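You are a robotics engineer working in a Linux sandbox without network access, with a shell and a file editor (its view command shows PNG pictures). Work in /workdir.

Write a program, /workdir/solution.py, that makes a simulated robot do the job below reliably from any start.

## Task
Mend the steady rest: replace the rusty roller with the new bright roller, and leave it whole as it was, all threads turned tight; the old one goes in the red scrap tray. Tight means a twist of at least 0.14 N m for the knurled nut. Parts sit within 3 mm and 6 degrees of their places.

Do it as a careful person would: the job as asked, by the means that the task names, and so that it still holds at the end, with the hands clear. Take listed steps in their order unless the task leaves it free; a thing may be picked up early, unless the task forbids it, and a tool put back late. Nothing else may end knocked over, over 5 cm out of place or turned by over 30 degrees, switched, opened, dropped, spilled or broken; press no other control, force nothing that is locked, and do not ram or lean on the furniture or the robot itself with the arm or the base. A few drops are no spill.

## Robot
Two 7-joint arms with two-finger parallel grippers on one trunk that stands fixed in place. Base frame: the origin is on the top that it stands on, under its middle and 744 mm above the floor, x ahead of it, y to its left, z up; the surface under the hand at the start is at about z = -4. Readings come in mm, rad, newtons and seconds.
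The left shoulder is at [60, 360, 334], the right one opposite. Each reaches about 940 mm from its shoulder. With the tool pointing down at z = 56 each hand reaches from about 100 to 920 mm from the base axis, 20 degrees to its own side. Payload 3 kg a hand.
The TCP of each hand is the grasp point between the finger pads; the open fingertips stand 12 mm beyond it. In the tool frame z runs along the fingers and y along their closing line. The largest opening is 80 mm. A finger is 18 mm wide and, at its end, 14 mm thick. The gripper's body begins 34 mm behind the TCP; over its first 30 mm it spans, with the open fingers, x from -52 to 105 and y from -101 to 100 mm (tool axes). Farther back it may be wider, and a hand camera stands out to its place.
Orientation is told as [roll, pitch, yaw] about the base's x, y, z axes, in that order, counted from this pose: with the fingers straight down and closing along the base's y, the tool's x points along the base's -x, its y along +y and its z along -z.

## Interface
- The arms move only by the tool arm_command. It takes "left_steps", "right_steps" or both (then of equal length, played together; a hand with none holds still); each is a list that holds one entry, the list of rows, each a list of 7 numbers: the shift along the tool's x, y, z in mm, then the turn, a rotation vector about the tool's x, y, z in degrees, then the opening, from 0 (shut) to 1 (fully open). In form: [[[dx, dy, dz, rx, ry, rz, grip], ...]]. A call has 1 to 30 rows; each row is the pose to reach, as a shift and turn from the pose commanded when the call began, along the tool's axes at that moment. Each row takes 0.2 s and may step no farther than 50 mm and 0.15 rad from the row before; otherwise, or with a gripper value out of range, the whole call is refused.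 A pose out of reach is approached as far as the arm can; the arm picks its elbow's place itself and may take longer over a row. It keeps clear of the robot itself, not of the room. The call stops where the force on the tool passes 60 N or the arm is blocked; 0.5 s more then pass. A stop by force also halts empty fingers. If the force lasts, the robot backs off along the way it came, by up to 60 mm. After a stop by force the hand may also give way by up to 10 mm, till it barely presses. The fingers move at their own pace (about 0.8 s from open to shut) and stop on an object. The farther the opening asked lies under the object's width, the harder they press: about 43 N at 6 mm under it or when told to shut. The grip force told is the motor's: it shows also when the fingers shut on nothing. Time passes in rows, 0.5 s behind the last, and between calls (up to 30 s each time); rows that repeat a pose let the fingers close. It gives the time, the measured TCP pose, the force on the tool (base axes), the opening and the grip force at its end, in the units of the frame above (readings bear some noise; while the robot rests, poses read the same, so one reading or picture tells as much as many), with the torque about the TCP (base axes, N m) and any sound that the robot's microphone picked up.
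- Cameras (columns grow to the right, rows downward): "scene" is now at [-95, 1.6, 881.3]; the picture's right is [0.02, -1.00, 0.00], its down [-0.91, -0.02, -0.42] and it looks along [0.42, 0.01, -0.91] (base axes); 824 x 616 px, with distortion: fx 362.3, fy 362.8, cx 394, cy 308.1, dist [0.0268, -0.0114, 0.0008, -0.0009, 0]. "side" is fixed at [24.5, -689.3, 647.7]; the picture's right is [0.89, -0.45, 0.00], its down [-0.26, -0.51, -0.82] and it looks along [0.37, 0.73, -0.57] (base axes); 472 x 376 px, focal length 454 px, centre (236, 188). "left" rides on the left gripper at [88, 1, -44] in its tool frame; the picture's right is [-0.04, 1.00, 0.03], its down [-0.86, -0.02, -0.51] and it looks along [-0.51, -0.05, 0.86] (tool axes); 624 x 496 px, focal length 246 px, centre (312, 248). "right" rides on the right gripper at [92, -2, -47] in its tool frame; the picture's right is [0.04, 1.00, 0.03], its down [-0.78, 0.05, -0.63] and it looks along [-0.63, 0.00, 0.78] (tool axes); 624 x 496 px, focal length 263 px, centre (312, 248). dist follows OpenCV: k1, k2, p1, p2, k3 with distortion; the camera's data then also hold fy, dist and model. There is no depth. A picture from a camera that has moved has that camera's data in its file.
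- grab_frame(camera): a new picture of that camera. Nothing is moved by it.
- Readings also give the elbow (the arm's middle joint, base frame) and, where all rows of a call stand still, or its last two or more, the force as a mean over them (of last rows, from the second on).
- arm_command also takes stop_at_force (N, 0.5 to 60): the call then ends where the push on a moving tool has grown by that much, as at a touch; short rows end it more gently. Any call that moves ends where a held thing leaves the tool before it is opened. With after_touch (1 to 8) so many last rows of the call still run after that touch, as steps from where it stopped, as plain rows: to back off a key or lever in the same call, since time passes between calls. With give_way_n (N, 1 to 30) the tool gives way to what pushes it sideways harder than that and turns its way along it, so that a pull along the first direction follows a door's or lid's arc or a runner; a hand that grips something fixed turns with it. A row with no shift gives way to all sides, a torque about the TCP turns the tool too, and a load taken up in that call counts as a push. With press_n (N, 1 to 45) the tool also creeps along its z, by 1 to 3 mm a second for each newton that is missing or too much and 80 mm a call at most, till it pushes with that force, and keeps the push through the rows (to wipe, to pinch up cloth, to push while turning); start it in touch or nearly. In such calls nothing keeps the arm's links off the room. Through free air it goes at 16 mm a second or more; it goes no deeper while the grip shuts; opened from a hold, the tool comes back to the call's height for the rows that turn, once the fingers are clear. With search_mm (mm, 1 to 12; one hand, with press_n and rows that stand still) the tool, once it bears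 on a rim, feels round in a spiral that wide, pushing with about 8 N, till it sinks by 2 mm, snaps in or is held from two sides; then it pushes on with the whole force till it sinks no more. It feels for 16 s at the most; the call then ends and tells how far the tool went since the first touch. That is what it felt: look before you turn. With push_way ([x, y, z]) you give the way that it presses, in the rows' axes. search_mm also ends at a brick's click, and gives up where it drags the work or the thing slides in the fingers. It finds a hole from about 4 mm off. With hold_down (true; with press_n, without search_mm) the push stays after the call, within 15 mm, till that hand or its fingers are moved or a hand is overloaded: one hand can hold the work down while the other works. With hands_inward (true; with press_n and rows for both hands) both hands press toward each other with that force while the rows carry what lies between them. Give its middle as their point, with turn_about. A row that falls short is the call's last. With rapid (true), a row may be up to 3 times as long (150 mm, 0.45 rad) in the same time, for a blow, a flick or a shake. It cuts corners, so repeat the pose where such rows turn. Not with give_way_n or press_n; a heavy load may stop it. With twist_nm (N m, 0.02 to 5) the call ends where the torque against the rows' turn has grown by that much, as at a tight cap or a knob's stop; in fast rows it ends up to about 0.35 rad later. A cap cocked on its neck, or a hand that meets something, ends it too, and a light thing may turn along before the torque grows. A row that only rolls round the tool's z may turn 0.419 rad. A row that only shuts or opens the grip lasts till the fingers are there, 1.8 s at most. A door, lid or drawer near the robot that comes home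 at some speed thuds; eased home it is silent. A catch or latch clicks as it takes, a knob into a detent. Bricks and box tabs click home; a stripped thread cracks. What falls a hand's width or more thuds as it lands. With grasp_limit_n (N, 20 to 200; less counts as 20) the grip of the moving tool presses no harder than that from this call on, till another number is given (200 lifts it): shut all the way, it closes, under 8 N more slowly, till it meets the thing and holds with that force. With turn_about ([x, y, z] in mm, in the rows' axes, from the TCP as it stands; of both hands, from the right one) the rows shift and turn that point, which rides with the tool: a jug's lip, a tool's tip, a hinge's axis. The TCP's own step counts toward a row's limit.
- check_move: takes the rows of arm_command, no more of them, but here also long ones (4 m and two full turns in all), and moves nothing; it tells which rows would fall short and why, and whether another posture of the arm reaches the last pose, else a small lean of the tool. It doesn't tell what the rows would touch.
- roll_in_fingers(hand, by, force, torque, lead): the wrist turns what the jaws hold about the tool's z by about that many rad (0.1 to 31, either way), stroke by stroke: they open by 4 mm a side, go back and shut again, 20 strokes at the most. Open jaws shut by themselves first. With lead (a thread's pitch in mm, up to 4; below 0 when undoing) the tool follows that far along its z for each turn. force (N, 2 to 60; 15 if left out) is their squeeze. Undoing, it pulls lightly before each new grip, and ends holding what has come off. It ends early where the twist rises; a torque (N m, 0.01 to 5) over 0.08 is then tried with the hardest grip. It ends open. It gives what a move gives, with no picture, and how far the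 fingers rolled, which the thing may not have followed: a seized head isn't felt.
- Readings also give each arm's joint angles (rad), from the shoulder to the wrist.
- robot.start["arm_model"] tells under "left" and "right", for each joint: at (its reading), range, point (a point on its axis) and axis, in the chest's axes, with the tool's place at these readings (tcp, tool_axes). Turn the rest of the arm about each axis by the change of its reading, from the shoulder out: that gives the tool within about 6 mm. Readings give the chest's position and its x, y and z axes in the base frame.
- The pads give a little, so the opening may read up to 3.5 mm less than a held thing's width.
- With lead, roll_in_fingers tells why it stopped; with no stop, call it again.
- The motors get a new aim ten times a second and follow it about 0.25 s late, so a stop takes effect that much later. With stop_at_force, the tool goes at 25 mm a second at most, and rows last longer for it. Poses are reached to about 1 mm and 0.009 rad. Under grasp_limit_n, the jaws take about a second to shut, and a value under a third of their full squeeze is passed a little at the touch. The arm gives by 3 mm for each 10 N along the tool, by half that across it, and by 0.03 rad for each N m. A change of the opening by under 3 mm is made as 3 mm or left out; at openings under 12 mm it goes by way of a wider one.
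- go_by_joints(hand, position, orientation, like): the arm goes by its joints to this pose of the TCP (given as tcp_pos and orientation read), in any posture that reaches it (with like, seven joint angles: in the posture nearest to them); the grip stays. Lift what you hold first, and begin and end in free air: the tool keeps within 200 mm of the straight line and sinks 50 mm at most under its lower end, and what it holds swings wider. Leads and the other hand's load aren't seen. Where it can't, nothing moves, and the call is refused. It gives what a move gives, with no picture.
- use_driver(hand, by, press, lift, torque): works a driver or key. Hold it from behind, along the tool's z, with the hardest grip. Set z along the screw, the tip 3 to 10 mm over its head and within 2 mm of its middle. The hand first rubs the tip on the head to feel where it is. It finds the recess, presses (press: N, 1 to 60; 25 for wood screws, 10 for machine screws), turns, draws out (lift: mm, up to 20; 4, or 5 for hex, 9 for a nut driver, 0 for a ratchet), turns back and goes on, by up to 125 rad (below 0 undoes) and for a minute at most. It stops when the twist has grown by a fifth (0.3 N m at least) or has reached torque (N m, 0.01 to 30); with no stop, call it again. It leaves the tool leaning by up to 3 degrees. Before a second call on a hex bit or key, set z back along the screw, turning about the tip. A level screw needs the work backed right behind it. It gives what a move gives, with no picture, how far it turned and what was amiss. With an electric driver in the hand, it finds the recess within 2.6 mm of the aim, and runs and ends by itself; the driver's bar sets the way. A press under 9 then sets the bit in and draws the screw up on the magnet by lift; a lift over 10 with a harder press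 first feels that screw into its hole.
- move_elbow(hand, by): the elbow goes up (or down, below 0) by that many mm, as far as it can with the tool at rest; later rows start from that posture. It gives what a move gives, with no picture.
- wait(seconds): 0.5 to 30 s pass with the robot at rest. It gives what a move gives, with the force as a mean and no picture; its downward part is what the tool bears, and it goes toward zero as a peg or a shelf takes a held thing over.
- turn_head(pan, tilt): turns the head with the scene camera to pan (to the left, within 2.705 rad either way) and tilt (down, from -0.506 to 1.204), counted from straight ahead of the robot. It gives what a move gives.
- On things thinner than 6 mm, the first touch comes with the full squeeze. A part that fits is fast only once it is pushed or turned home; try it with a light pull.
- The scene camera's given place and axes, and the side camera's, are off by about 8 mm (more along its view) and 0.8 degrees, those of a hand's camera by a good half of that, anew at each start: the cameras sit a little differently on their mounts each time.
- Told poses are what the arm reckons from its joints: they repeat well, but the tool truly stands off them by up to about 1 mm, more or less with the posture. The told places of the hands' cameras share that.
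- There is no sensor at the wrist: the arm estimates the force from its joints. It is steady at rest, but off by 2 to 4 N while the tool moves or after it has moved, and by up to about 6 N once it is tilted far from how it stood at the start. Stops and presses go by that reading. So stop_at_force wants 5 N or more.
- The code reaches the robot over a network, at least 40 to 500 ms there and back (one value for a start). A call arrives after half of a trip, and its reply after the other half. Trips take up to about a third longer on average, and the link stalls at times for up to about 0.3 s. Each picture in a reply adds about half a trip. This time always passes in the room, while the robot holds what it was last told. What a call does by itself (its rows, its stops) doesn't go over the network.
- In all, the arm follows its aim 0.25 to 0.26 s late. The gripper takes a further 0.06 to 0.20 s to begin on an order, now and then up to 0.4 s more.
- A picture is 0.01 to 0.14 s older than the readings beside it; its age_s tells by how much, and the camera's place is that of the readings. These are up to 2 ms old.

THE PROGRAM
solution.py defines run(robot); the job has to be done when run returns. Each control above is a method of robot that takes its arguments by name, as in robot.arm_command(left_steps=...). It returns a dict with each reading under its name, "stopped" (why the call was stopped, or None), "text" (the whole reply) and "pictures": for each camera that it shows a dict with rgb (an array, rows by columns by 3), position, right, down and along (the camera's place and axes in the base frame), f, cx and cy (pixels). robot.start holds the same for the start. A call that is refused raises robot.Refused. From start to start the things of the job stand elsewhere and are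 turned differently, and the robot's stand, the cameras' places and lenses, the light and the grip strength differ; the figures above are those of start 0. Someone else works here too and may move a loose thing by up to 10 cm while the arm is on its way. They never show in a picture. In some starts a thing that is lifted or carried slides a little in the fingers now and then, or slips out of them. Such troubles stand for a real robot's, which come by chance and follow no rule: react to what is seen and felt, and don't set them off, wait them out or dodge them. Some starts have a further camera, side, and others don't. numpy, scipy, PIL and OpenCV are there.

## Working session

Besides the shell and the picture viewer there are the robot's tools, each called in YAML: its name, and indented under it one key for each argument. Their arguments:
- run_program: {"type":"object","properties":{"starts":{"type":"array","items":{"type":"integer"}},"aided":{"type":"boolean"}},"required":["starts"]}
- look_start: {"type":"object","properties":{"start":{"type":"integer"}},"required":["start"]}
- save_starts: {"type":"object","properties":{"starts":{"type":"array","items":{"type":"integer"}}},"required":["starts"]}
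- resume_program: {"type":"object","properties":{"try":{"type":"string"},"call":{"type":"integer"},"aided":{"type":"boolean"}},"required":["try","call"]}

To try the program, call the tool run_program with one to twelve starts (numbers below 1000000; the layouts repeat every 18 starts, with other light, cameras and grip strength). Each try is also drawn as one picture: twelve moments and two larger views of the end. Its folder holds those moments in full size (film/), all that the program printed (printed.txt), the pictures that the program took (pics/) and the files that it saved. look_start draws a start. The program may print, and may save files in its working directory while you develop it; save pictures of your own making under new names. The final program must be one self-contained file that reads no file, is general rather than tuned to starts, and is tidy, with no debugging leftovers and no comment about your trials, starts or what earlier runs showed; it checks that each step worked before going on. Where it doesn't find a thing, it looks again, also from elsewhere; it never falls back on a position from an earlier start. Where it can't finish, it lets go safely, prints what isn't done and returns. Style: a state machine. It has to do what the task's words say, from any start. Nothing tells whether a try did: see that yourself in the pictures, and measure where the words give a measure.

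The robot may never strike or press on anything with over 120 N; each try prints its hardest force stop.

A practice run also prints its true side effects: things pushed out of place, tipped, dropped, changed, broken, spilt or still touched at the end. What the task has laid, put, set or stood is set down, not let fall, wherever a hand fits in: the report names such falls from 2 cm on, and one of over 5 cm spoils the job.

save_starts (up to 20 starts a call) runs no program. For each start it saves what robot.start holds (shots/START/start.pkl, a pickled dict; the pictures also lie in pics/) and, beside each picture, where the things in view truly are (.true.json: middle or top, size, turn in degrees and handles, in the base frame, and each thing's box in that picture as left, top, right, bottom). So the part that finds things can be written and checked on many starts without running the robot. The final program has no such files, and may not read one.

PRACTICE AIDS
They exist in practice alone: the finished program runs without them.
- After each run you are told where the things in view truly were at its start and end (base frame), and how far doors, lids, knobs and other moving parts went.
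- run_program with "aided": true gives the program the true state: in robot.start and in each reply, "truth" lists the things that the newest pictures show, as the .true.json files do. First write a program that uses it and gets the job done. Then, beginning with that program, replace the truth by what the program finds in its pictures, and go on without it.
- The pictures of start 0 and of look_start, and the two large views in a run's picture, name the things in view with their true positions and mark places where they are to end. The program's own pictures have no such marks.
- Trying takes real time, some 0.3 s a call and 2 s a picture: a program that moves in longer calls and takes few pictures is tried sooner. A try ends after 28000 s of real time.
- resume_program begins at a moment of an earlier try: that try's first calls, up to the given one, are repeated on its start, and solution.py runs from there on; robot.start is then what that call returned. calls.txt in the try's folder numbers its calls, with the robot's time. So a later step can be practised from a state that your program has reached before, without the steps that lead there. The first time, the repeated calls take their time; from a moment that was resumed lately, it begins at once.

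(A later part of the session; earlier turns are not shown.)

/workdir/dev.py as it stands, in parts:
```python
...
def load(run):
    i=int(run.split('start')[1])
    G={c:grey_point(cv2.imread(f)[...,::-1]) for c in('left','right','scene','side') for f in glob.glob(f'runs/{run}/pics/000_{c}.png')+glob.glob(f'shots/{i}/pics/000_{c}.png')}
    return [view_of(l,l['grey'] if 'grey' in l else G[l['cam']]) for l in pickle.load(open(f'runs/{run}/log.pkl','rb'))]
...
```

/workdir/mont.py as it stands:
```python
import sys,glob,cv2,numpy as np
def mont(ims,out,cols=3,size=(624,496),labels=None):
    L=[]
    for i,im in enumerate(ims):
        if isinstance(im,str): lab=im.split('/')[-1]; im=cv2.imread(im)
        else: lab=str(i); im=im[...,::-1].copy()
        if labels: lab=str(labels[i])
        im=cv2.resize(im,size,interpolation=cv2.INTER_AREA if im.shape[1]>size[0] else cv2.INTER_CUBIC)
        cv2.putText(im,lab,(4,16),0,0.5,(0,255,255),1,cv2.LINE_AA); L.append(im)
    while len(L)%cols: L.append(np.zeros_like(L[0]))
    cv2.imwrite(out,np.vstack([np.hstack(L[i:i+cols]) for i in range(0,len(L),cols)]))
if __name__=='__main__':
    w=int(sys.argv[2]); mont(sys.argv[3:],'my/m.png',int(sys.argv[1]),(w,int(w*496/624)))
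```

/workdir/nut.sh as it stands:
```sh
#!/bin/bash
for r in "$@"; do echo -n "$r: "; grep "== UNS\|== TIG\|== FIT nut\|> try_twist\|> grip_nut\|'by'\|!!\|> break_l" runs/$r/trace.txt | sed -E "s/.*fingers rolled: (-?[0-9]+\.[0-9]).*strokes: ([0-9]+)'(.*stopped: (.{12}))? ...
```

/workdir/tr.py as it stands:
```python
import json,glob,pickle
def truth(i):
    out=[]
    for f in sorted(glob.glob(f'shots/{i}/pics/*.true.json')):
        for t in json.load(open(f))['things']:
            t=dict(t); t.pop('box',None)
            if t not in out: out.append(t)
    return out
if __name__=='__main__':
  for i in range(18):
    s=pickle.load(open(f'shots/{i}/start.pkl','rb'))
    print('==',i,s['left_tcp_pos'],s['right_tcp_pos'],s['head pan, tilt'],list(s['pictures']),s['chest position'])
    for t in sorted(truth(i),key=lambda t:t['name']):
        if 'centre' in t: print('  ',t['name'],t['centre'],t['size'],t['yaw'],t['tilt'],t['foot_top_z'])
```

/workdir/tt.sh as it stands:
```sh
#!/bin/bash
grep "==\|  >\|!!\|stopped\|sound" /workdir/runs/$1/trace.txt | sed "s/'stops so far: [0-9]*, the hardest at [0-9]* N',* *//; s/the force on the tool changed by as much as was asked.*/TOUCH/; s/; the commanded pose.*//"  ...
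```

run_program:
  starts: [6,10,13,15,29,35]

```text
start 6: the program ran to its end; ended at 996 s after 423 calls; force stops 0; side effects: none; picture: runs/023_start6/film.png
truly, at the start (base frame, mm): bright roller middle [236.0, 95.0, 39.0], turned -90.0 degrees; thrust collar middle [236.0, 95.0, 54.0], turned -90.0 degrees; bright roller middle [239.0, 341.0, 4.0], turned -62.0 degrees; thrust collar middle [309.0, 53.0, 54.0], turned -90.0 degrees; bright roller middle [309.0, 136.0, 39.0], turned -90.0 degrees; thrust collar middle [309.0, 136.0, 54.0], turned -90.0 degrees; knurled nut middle [236.0, 95.0, 66.0], turned -90.0 degrees; knurled nut middle [309.0, 53.0, 66.0], turned -90.0 degrees; knurled nut middle [309.0, 136.0, 66.0], turned -90.0 degrees; rusty roller middle [309.0, 53.0, 39.0], turned -90.0 degrees; red scrap tray top [254.0, -186.0, 0.0], turned -90.0 degrees; leaflet middle [561.0, 15.0, 122.0], turned -87.0 degrees; marker pen middle [608.0, 556.0, 4.0], turned -46.0 degrees; steady rest middle [282.0, 95.0, 33.0], turned -90.0 degrees; red scrap tray middle [254.0, -186.0, 11.0], turned -90.0 degrees
truly, at the end (base frame, mm): bright roller middle [236.0, 95.0, 39.0], turned -90.0 degrees; thrust collar middle [236.0, 95.0, 54.0], turned -90.0 degrees; bright roller middle [308.0, 53.0, 39.0], turned 49.0 degrees; thrust collar middle [308.0, 52.0, 54.0], turned -87.0 degrees; bright roller middle [308.0, 136.0, 39.0], turned -90.0 degrees; thrust collar middle [308.0, 136.0, 54.0], turned -90.0 degrees; knurled nut middle [236.0, 95.0, 66.0], turned -90.0 degrees; knurled nut middle [308.0, 53.0, 66.0], turned 141.0 degrees; knurled nut middle [308.0, 136.0, 66.0], turned -90.0 degrees; rusty roller middle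 [255.0, -187.0, 9.0], turned -108.0 degrees; red scrap tray top [254.0, -186.0, 0.0], turned -90.0 degrees
PICK_UP: the new roller has moved
LAY_ASIDE: the new roller has slipped out of the fingers
The steady rest is mended.

start 10: the program ran to its end; ended at 781 s after 332 calls; force stops 0; side effects: none; picture: runs/023_start10/film.png
truly, at the start (base frame, mm): bright roller middle [312.0, 14.0, 43.0], turned -83.0 degrees; thrust collar middle [312.0, 14.0, 57.0], turned -83.0 degrees; bright roller middle [316.0, 185.0, 8.0], turned -31.0 degrees; thrust collar middle [388.0, -17.0, 57.0], turned -83.0 degrees; bright roller middle [377.0, 65.0, 43.0], turned -83.0 degrees; thrust collar middle [377.0, 65.0, 57.0], turned -83.0 degrees; knurled nut middle [312.0, 14.0, 69.0], turned -83.0 degrees; knurled nut middle [388.0, -17.0, 69.0], turned -83.0 degrees; knurled nut middle [377.0, 65.0, 69.0], turned -83.0 degrees; rusty roller middle [388.0, -17.0, 43.0], turned -83.0 degrees; red scrap tray top [336.0, -257.0, 3.0], turned -81.0 degrees; leaflet middle [656.0, 116.0, 139.0], turned -92.0 degrees; red scrap tray middle [336.0, -257.0, 15.0], turned -81.0 degrees; oilstone middle [643.0, -454.0, 10.0], turned -89.0 degrees; steady rest middle [356.0, 20.0, 36.0], turned -83.0 degrees
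truly, at the end (base frame, mm): bright roller middle [312.0, 13.0, 43.0], turned -82.0 degrees; thrust collar middle [312.0, 13.0, 57.0], turned -82.0 degrees; bright roller middle [389.0, -18.0, 43.0], turned -51.0 degrees; thrust collar middle [389.0, -19.0, 57.0], turned -83.0 degrees; bright roller middle [378.0, 64.0, 43.0], turned -82.0 degrees; thrust collar middle [378.0, 64.0, 57.0], turned -82.0 degrees; knurled nut middle [312.0, 13.0, 69.0], turned -82.0 degrees; knurled nut middle [388.0, -18.0, 69.0], turned 146.0 degrees; knurled nut middle [378.0, 64.0, 69.0], turned -82.0 degrees; rusty roller middle [337.0, -257.0, 12.0], turned -109.0 degrees; red scrap tray top [337.0, -257.0, 3.0], turned -81.0 degrees
The steady rest is mended.

start 13: the program ran to its end; ended at 977 s after 368 calls; force stops 0; side effects: none; picture: runs/023_start13/film.png
truly, at the start (base frame, mm): bright roller middle [297.0, 49.0, 45.0], turned -97.0 degrees; thrust collar middle [297.0, 49.0, 60.0], turned -97.0 degrees; bright roller middle [318.0, 342.0, 9.0], turned -114.0 degrees; thrust collar middle [365.0, -3.0, 60.0], turned -97.0 degrees; bright roller middle [376.0, 82.0, 45.0], turned -97.0 degrees; thrust collar middle [376.0, 82.0, 60.0], turned -97.0 degrees; knurled nut middle [297.0, 49.0, 72.0], turned -97.0 degrees; knurled nut middle [365.0, -3.0, 72.0], turned -97.0 degrees; knurled nut middle [376.0, 82.0, 72.0], turned -97.0 degrees; rusty roller middle [365.0, -3.0, 45.0], turned -97.0 degrees; red scrap tray top [267.0, -247.0, 4.0], turned -97.0 degrees; leaflet middle [621.0, 58.0, 138.0], turned -97.0 degrees; marker pen middle [725.0, 450.0, 9.0], turned -10.0 degrees; steady rest middle [343.0, 43.0, 38.0], turned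 -97.0 degrees; red scrap tray middle [267.0, -247.0, 15.0], turned -97.0 degrees
truly, at the end (base frame, mm): bright roller middle [296.0, 49.0, 45.0], turned -97.0 degrees; thrust collar middle [296.0, 49.0, 60.0], turned -97.0 degrees; bright roller middle [364.0, -3.0, 45.0], turned -160.0 degrees; thrust collar middle [364.0, -3.0, 60.0], turned -97.0 degrees; bright roller middle [375.0, 81.0, 45.0], turned -97.0 degrees; thrust collar middle [375.0, 81.0, 60.0], turned -97.0 degrees; knurled nut middle [296.0, 49.0, 72.0], turned -97.0 degrees; knurled nut middle [364.0, -3.0, 72.0], turned 165.0 degrees; knurled nut middle [375.0, 82.0, 72.0], turned -97.0 degrees; rusty roller middle [290.0, -234.0, 13.0], turned -151.0 degrees; red scrap tray top [267.0, -247.0, 4.0], turned -97.0 degrees; oilstone middle [527.0, -515.0, 11.0], turned 75.0 degrees
LAY_ASIDE: the nut has slipped out of the fingers
PICK_UP: the rusty roller has slipped out of the fingers
The steady rest is mended.

start 15: the program ran to its end; ended at 879 s after 337 calls; force stops 0; side effects: none; picture: runs/023_start15/film.png
truly, at the start (base frame, mm): bright roller middle [271.0, 54.0, 33.0], turned -85.0 degrees; thrust collar middle [271.0, 54.0, 46.0], turned -85.0 degrees; bright roller middle [53.0, 208.0, -1.0], turned -84.0 degrees; thrust collar middle [343.0, 20.0, 46.0], turned -85.0 degrees; bright roller middle [336.0, 100.0, 33.0], turned -85.0 degrees; thrust collar middle [336.0, 100.0, 46.0], turned -85.0 degrees; knurled nut middle [271.0, 54.0, 58.0], turned -85.0 degrees; knurled nut middle [343.0, 20.0, 60.0], turned 54.0 degrees; knurled nut middle [336.0, 100.0, 58.0], turned -85.0 degrees; rusty roller middle [343.0, 20.0, 33.0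], turned -85.0 degrees; red scrap tray top [301.0, -198.0, -6.0], turned -80.0 degrees; leaflet middle [583.0, 184.0, 132.0], turned -85.0 degrees; oilstone middle [639.0, -343.0, 1.0], turned -35.0 degrees; steady rest middle [314.0, 58.0, 26.0], turned -85.0 degrees; marker pen middle [634.0, 558.0, -1.0], turned -71.0 degrees; red scrap tray middle [301.0, -198.0, 4.0], turned -80.0 degrees
truly, at the end (base frame, mm): bright roller middle [270.0, 55.0, 33.0], turned -86.0 degrees; thrust collar middle [270.0, 55.0, 46.0], turned -86.0 degrees; bright roller middle [342.0, 20.0, 33.0], turned -60.0 degrees; thrust collar middle [342.0, 20.0, 46.0], turned -101.0 degrees; bright roller middle [336.0, 100.0, 33.0], turned -86.0 degrees; thrust collar middle [336.0, 100.0, 46.0], turned -86.0 degrees; knurled nut middle [270.0, 55.0, 58.0], turned -86.0 degrees; knurled nut middle [342.0, 20.0, 58.0], turned 106.0 degrees; knurled nut middle [336.0, 100.0, 58.0], turned -86.0 degrees; rusty roller middle [300.0, -198.0, 3.0], turned -105.0 degrees; red scrap tray top [301.0, -198.0, -6.0], turned -80.0 degrees
The steady rest is mended.

start 29: the program ran to its end; ended at 879 s after 301 calls; force stops 0; side effects: none; picture: runs/023_start29/film.png
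truly, at the start (base frame, mm): bright roller middle [186.0, 72.0, 41.0], turned -82.0 degrees; thrust collar middle [186.0, 72.0, 56.0], turned -82.0 degrees; bright roller middle [310.0, 258.0, 6.0], turned 99.0 degrees; thrust collar middle [265.0, 41.0, 56.0], turned -82.0 degrees; bright roller middle [253.0, 125.0, 41.0], turned -82.0 degrees; thrust collar middle [253.0, 125.0, 56.0], turned -82.0 degrees; knurled nut middle [186.0, 72.0, 68.0], turned -82.0 degrees; knurled nut middle [265.0, 41.0, 70.0], turned -36.0 degrees; knurled nut middle [253.0, 125.0, 68.0], turned -82.0 degrees; rusty roller middle [265.0, 41.0, 41.0], turned -82.0 degrees; red scrap tray top [193.0, -190.0, 0.0], turned -89.0 degrees; marker pen middle [486.0, 628.0, 6.0], turned -26.0 degrees; leaflet middle [509.0, 140.0, 123.0], turned -92.0 degrees; steady rest middle [232.0, 79.0, 35.0], turned -82.0 degrees
truly, at the end (base frame, mm): bright roller middle [186.0, 72.0, 41.0], turned -82.0 degrees; thrust collar middle [186.0, 72.0, 56.0], turned -82.0 degrees; bright roller middle [265.0, 41.0, 41.0], turned 124.0 degrees; thrust collar middle [265.0, 41.0, 56.0], turned -82.0 degrees; bright roller middle [253.0, 125.0, 41.0], turned -82.0 degrees; thrust collar middle [253.0, 125.0, 56.0], turned -82.0 degrees; knurled nut middle [186.0, 72.0, 68.0], turned -82.0 degrees; knurled nut middle [265.0, 41.0, 68.0], turned 118.0 degrees; knurled nut middle [253.0, 125.0, 68.0], turned -82.0 degrees; rusty roller middle [193.0, -190.0, 10.0], turned -108.0 degrees; red scrap tray top [194.0, -190.0, 0.0], turned -89.0 degrees; marker pen middle [486.0, 628.0, 6.0], turned -26.0 degrees
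The steady rest is mended.

start 35: the program ran to its end; ended at 1204 s after 454 calls; force stops 11, the hardest at 99 N; side effects: none; picture: runs/023_start35/film.png
truly, at the start (base frame, mm): bright roller middle [212.0, 158.0, 43.0], turned -104.0 degrees; thrust collar middle [212.0, 158.0, 58.0], turned -104.0 degrees; bright roller middle [310.0, 418.0, 7.0], turned 131.0 degrees; thrust collar middle [275.0, 97.0, 58.0], turned -104.0 degrees; bright roller middle [296.0, 183.0, 43.0], turned -104.0 degrees; thrust collar middle [296.0, 183.0, 58.0], turned -104.0 degrees; knurled nut middle [212.0, 158.0, 71.0], turned -104.0 degrees; knurled nut middle [275.0, 97.0, 71.0], turned -104.0 degrees; knurled nut middle [296.0, 183.0, 71.0], turned -104.0 degrees; rusty roller middle [275.0, 97.0, 43.0], turned -104.0 degrees; red scrap tray top [239.0, -108.0, 1.0], turned -87.0 degrees; leaflet middle [532.0, 120.0, 130.0], turned -83.0 degrees; marker pen middle [500.0, 658.0, 6.0], turned -23.0 degrees; steady rest middle [258.0, 147.0, 36.0], turned -104.0 degrees; red scrap tray middle [239.0, -108.0, 12.0], turned -87.0 degrees
truly, at the end (base frame, mm): bright roller middle [184.0, 204.0, 43.0], turned -121.0 degrees; thrust collar middle [184.0, 204.0, 58.0], turned -121.0 degrees; bright roller middle [227.0, 127.0, 43.0], turned 63.0 degrees; thrust collar middle [227.0, 128.0, 58.0], turned -95.0 degrees; bright roller middle [272.0, 203.0, 43.0], turned -120.0 degrees; thrust collar middle [272.0, 203.0, 58.0], turned -120.0 degrees; knurled nut middle [184.0, 204.0, 71.0], turned -120.0 degrees; knurled nut middle [227.0, 128.0, 71.0], turned -152.0 degrees; knurled nut middle [272.0, 203.0, 71.0], turned -120.0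 degrees; rusty roller middle [239.0, -96.0, 11.0], turned -90.0 degrees; red scrap tray top [239.0, -108.0, 1.0], turned -87.0 degrees; marker pen middle [500.0, 658.0, 6.0], turned -23.0 degrees
UNSCREW: the steady rest was not where it had been
UNSCREW: the steady rest was not where it had been
The steady rest is mended.
```

```bash
cd /workdir; ./nut.sh 023_start{6,10,13,15,29,35}; sed -n '/== UNSCREW/,/!!/p' runs/023_start35/trace.txt | sed "s/'stops so far/'S/; s/{'by[^}]*}//; s/{'grasp_limit_n': /G/" | cut -c1-270 | head -42
```

```text
023_start6: |UNS h-0.06 R0.0/2the twist at h-0.03    > break_loose False h1.33 R-16.4/6 h3.61 R-12.9/5 h6.36 R-12.9/5 h8.95 R-3.4/2it has come  !! !! |FIT R13.4/5 |TIG h6.29 R16.4/6 h2.93 R12.4/6the twist at h-0.22 w0.12 w0.26 w0.27 |TIG h0.43 w0.19 w0.22 w0.19 |TIG h-0.12 w0.31 
023_start10: |UNS h0.24 R-0.0/2the twist at h-0.04    > break_loose False h-0.06 R-13.2/6 h2.97 R-12.9/5 h5.60 R-6.6/3it has come  |FIT R13.4/5 |TIG h3.54 R13.4/5 h1.02 w0.00 w-0.01 w0.00 w0.00 R2.3/3the twist at h0.51 w0.14 w0.06 w0.11 w0.32 |TIG h0.63 w0.27 w0.34 |TIG h0.22 w0.24 w0.27 
023_start13: |UNS h0.14 R0.0/2the twist at h0.04    > break_loose False h0.05 R-0.0/2the twist at h0.05    > break_loose False h1.87 R-16.0/6 h3.80 R-12.9/5 h6.50 R-12.9/5it has come  !! !! |FIT R16.7/6 |TIG h4.96 R13.0/5 h2.13 w0.16 w0.02 w-0.05 w-0.07 R8.2/5the twist at h0.13 w0.13 w0.16 w0.17 w0.26 |TIG h0.62 w0.51 |TIG h-0.12 w0.54 
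023_start15: |UNS h1.88 R-16.5/6 h5.27 R-9.7/4it has come  |FIT R16.7/6 |TIG h3.76 R13.2/5 h0.99 w0.02 w0.01 w0.01 w0.01 R1.5/3the twist at h0.14 w0.10 w0.14 w0.29 w0.11 w0.79 |TIG h0.50 w0.42 |TIG h0.13 w0.45 
023_start29: |UNS h1.15 R-13.4/7 h4.50 R-12.9/5 h7.19 R-3.4/2it has come  |FIT R12.7/5 |TIG h4.72 R13.7/5 h2.08 w0.02 w0.02 w0.00 w0.01 R6.7/5the twist at h-0.14 w0.12 w0.21 w0.36 |TIG h0.52 w0.45 |TIG h-0.28 w0.37 
023_start35: |UNS h0.59 R0.0/2the twist at h0.55    > break_loose False h0.54 R-0.0/2the twist at h0.62    > break_loose False h0.48 R-5.2/3 !! |UNS h1.81 R0.0/0 h1.70 R-0.4/2 h1.00 R-0.7/1 h1.66 R-0.7/1 h2.23 R-0.5/1 h2.31 R-0.7/1 h2.05 R-0.3/1 h2.38 R-2.2/2 !! |UNS h3.25 R-15.1/6 h7.17 R-9.9/4it has come  |FIT R16.5/6 |TIG h4.57 R16.4/6 h1.21 w0.01 w-0.02 w-0.01 w0.03 R1.1/3the twist at h0.35 w0.15 w0.09 w0.57 |TIG h0.33 w0.46 |TIG h0.38 w0.47 
== UNSCREW nut real 70
  #46 travel l t104 [276.3, 97.7, 113.6] [-0.009, 0.0, -0.875] F [-0.3, 0.0, -0.6] Tz 0.1 op 79.9 {} 
  #47 jaws l t105 [276.3, 97.8, 113.5] [-0.009, 0.0, -0.875] F [-0.3, 0.0, -0.6] Tz 0.1 op 40.1 G200} 
  #48 pic 11 left
   > track_rest [260.8, 146.0, -3.1] sup0.93 tilt0.0 yaw-13.4 stud[275.2, 97.8, -3.1]
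   > see_on_stud [275.1, 97.8, 63.9] sup0.97 tilt0.0
  #49 line l t108 [275.4, 97.2, 88.4] [-0.009, 0.0, -0.876] F [-0.1, -0.9, 0.6] Tz 0.18 op 40.1 {'stop_at_force': 8.0} 
  #50 line l t109 [274.8, 98.3, 88.3] [-0.009, 0.0, -0.876] F [0.7, -2.0, -0.7] Tz 0.24 op 40.1 {} 
  #51 line l t110 [274.8, 98.2, 88.3] [-0.009, 0.0, -0.874] F [0.8, -2.0, -0.7] Tz 0.24 op 40.1 {} 
  #52 line l t111 [275.4, 97.3, 88.3] [-0.009, 0.0, -0.876] F [0.9, -0.8, -1.5] Tz 0.02 op 40.1 {} 
  #53 line l t113 [275.1, 98.0, 78.4] [-0.009, 0.0, -0.874] F [1.7, 0.1, 0.1] Tz 0.2 op 40.1 {'stop_at_force': 8.0} 
   > lower 0.3
  #54 jaws l t115 [275.1, 97.8, 78.3] [-0.007, 0.004, -0.883] F [0.0, -2.1, 0.0] Tz 0.21 op 25.4 G20} 
  #55 jaws l t116 [275.1, 97.8, 78.3] [-0.007, 0.003, -0.881] F [0.2, -2.2, -0.1] Tz 0.22 op 24.7 G200} 
   > grip_nut 0.59
  #56 unscrew l t128 [275.0, 97.8, 78.1] [-0.007, 0.004, -0.875] F [0.9, -3.4, 0.1] Tz 0.02 op 39.8  ['fingers rolled: 0.0', 'strokes: 2', 'stopped: the twist at the wrist rose to the torque asked for']
  #57 jaws l t129 [275.0, 97.8, 78.1] [-0.007, 0.004, -0.875] F [0.9, -3.3, 0.2] Tz 0.03 op 39.8 G200} 
  #58 pic 12 left
   > track_rest [260.7, 145.9, -3.2] sup0.83 tilt0.0 yaw-13.4 stud[275.1, 97.7, -3.2]
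   > see_on_stud [275.0, 98.0, 63.7] sup0.85 tilt0.0
  #59 line l t131 [275.0, 97.8, 78.1] [-0.007, 0.004, -0.875] F [1.0, -3.3, 0.1] Tz 0.02 op 39.8 {'stop_at_force': 8.0} 
   > lower 0.1
  #60 jaws l t133 [275.0, 97.8, 78.0] [-0.007, 0.004, -0.875] F [0.8, -3.2, 0.5] Tz 0.02 op 25.2 G20} 
  #61 jaws l t135 [275.0, 97.8, 78.0] [-0.007, 0.004, -0.875] F [0.9, -3.2, 0.6] Tz 0.0 op 24.7 G200} 
   > grip_nut 0.55
  #62 break_loose l t138 [273.4, 99.0, 77.9] [-0.005, 0.011, -0.784] F [2.6, 0.0, 0.1] Tz 0.15 op 24.7 {'press_n': 8} ['S: 1, the hardest at 66 N', 'stopped in row 13 (left hand): the force on the tool passed its limit at 66 N (the readings are from after the stop); the
  #63 pic 13 left
   > track_rest [260.1, 147.7, -3.2] sup0.88 tilt0.0 yaw-13.9 stud[274.1, 99.4, -3.2]
   > break_loose False
  #64 jaws l t141 [273.5, 99.0, 77.9] [-0.005, 0.01, -0.785] F [-0.7, 0.1, -0.2] Tz 0.03 op 39.8 G200} ['S: 1, the hardest at 66 N']
  #65 pic 14 left
   > track_rest [259.9, 147.5, -3.3] sup0.81 tilt0.0 yaw-14.0 stud[273.8, 99.1, -3.3]
   > see_on_stud [273.5, 99.2, 63.6] sup0.90 tilt0.0
  #66 line l t142 [273.4, 99.0, 77.9] [-0.005, 0.01, -0.785] F [-0.7, 0.1, -0.2] Tz 0.03 op 39.8 {'stop_at_force': 8.0} ['S: 1, the hardest at 66 N']
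   > lower 0.0
  #67 jaws l t145 [273.0, 99.4, 77.8] [-0.005, 0.01, -0.785] F [-2.1, 0.6, 0.9] Tz 0.1 op 25.2 G20} ['S: 1, the hardest at 66 N']
  #68 jaws l t146 [273.0, 99.4, 77.8] [-0.005, 0.011, -0.787] F [-2.1, 0.8, 1.0] Tz 0.12 op 24.7 G200} ['S: 1, the hardest at 66 N']
   > grip_nut 0.54
  #69 unscrew l t158 [272.9, 99.4, 77.6] [-0.005, 0.011, -0.735] F [0.1, -0.8, -1.0] Tz -0.04 op 39.8  ['S: 1, the hardest at 66 N', 'fingers rolled: -0.017', 'strokes: 2', 'stopped: the twist at the wrist rose to the torque asked for']
  #70 jaws l t159 [272.9, 99.4, 77.6] [-0.005, 0.011, -0.735] F [0.1, -0.9, -1.0] Tz -0.05 op 39.8 G200} ['S: 1, the hardest at 66 N']
  #71 pic 15 left
   > track_rest [259.6, 147.6, -3.3] sup0.81 tilt0.0 yaw-14.1 stud[273.4, 99.2, -3.3]
```

View /workdir/runs/023_start35/film.png

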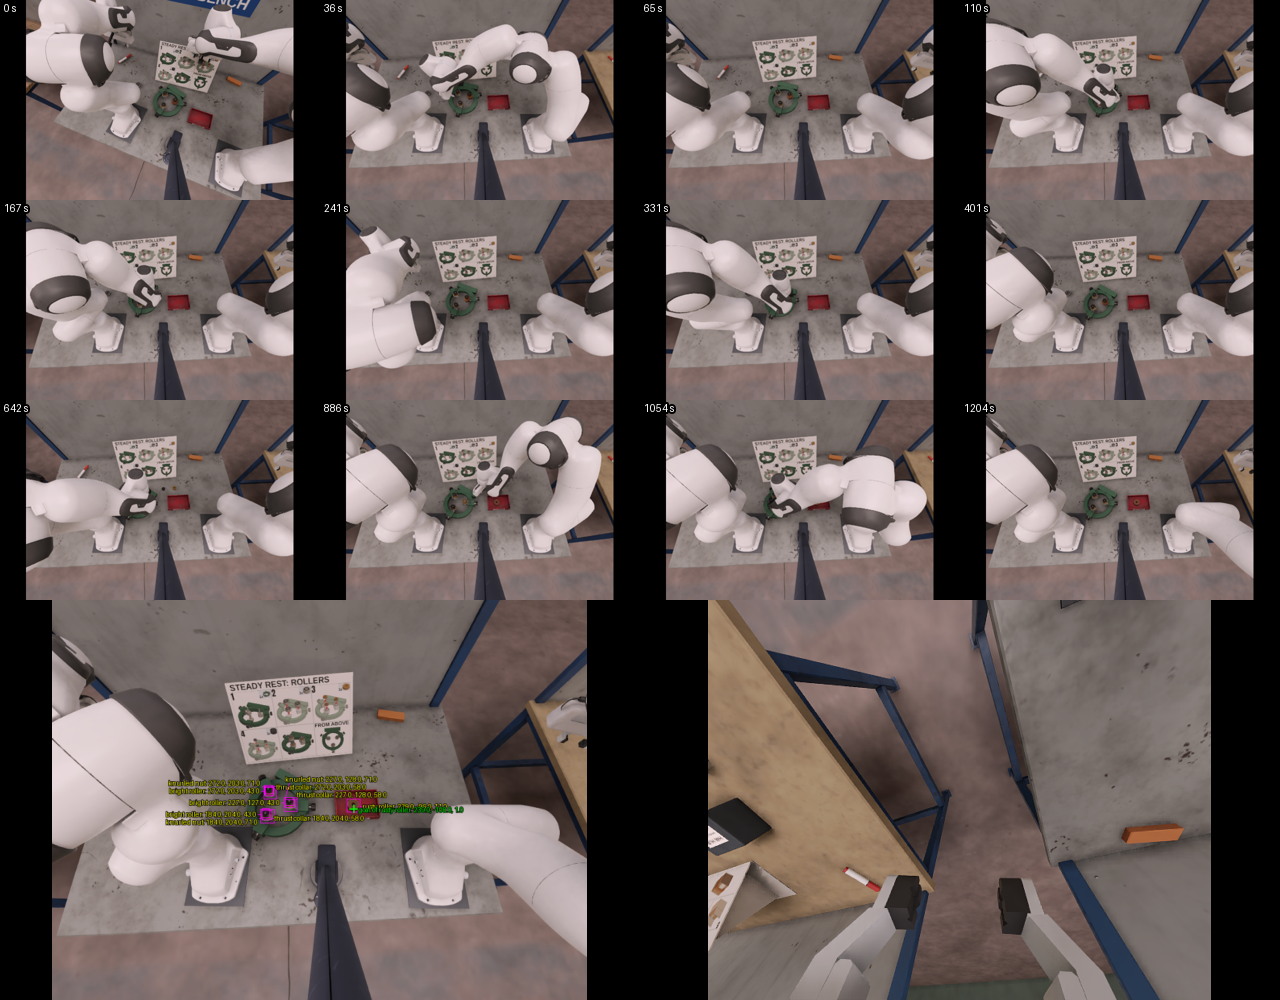

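```bash
cd /workdir && grep "passed its limit" runs/023_start35/trace.txt | sed -E "s/'stops so far[^']*',//; s/\{'by[^}]*\}//; s/the force on the tool passed its limit//; s/\(the readings.*//" | cut -c1-230; python3 - <<'E'
from dev import *
for run,ks in(('023_start35',range(10,32,2)),('019_start13',(12,14,16)),('017_start6',(11,13))):
  V=load(run)
  for k in ks:
    st=V[k].log['st']; print(run,k,V[k].cam,st['left_tcp_pos'],st['left_joint angles'],st['left_elbow'])
E
```

```text
  #62 break_loose l t138 [273.4, 99.0, 77.9] [-0.005, 0.011, -0.784] F [2.6, 0.0, 0.1] Tz 0.15 op 24.7 {'press_n': 8} [ 'stopped in row 13 (left hand):  at 66 N 
  #85 unscrew l t211 [256.2, 104.5, 76.2] [-0.002, 0.014, -1.529] F [1.7, -3.0, -10.0] Tz 0.08 op 25.2  [ 'stopped:  at 76 N 
  #111 unscrew l t272 [250.1, 117.2, 79.3] [-0.002, -0.002, -0.895] F [-3.7, 1.0, 14.4] Tz 0.14 op 25.2  [ 'stopped:  at 78 N 
  #117 unscrew l t298 [250.2, 118.7, 77.7] [-0.011, -0.013, 3.051] F [-4.6, 4.0, 9.8] Tz 0.05 op 25.0  [ 'stopped:  at 97 N 
  #124 unscrew l t310 [245.8, 118.0, 76.0] [-0.002, 0.007, -2.335] F [-7.1, 5.9, 19.9] Tz -0.02 op 25.2  [ 'stopped:  at 88 N 
  #131 unscrew l t322 [245.7, 119.8, 79.8] [0.002, 0.009, -1.441] F [3.0, -2.1, -1.9] Tz 0.14 op 25.2  [ 'stopped:  at 72 N 
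  #140 unscrew l t335 [244.5, 119.7, 79.6] [0.007, 0.016, -0.764] F [-0.8, 0.6, 1.5] Tz 0.11 op 25.2  [ 'stopped:  at 84 N 
  #147 unscrew l t346 [243.7, 119.8, 79.9] [0.002, -0.002, 0.145] F [-0.7, 1.4, 3.3] Tz 0.23 op 25.2  [ 'stopped:  at 80 N 
  #156 unscrew l t360 [235.5, 125.7, 76.1] [0.007, -0.002, 0.758] F [2.7, -4.8, 0.6] Tz 0.04 op 25.2  [ 'stopped:  at 99 N 
  #157 jaws l t361 [235.0, 127.0, 76.2] [0.003, -0.002, 0.758] F [2.5, -0.9, 1.2] Tz 0.1 op 38.9 {'grasp_limit_n': 200} [ 'stopped in row 1 (left hand):  at 83 N 
  #165 unscrew l t385 [229.8, 127.3, 76.2] [0.007, 0.016, -0.067] F [2.0, 0.5, 0.9] Tz 0.28 op 25.2  [ 'stopped:  at 71 N 
023_start35 10 left [310.9, 422.1, 137.2] [-0.878, -0.403, 0.749, 2.951, 0.377, 0.836, -0.276] [59.0, 271.0, 647.9]
023_start35 12 left [275.0, 97.8, 78.1] [-1.038, -0.124, 2.058, 2.88, 0.518, 0.236, -0.36] [84.1, 255.9, 643.2]
023_start35 14 left [273.5, 99.0, 77.9] [-1.014, -0.122, 2.033, 2.882, 0.508, 0.243, -0.26] [82.9, 257.2, 643.0]
023_start35 16 left [273.3, 99.0, 77.6] [-0.949, -0.154, 1.995, 2.873, 0.625, 0.258, -0.03] [73.9, 250.0, 641.2]
023_start35 18 left [273.8, 98.8, 112.7] [0.419, -0.12, 0.517, 2.92, 0.183, 0.333, -0.124] [74.1, 309.0, 656.1]
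023_start35 20 left [246.6, 165.2, 137.9] [-0.141, -0.511, 1.101, 2.896, 0.592, 0.922, -0.443] [-51.0, 270.0, 627.9]
023_start35 22 left [249.9, 117.2, 79.3] [-0.469, -0.096, 1.532, 2.974, 0.527, 0.197, -0.351] [73.1, 273.9, 648.9]
023_start35 24 left [245.8, 118.0, 75.9] [-0.218, -0.026, 1.175, 3.002, 0.124, 0.155, -1.504] [99.9, 290.8, 650.9]
023_start35 26 left [244.5, 119.7, 79.5] [-0.318, -0.099, 1.381, 2.985, 0.471, 0.216, -0.168] [70.0, 277.9, 650.1]
023_start35 28 left [235.0, 127.0, 76.2] [-0.398, -0.155, 1.569, 2.991, 0.796, 0.218, 1.143] [47.0, 265.1, 646.1]
023_start35 30 scene [299.0, 639.6, 331.6] [-1.056, -0.572, 0.182, 2.62, 0.103, 1.086, -0.649] [21.9, 262.8, 644.0]
019_start13 12 left [365.1, -2.6, 113.9] [-0.077, 0.319, 0.885, 2.47, -0.52, 0.515, 0.372] [213.9, 308.0, 618.1]
019_start13 14 left [364.5, -2.8, 79.1] [0.091, 0.396, 0.698, 2.449, -0.6, 0.454, 0.637] [235.0, 290.9, 601.1]
019_start13 16 left [364.8, -2.9, 81.0] [1.532, 0.354, -0.593, 2.456, 0.489, 0.436, 2.068] [112.8, 188.0, 607.1]
017_start6 11 left [307.1, 53.2, 109.0] [-0.333, 0.105, 1.168, 2.744, -0.272, 0.365, 0.192] [146.0, 309.9, 645.0]
017_start6 13 left [307.9, 52.6, 78.9] [0.726, 0.147, 0.147, 2.723, -0.113, 0.293, 1.838] [147.0, 267.2, 635.0]
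```

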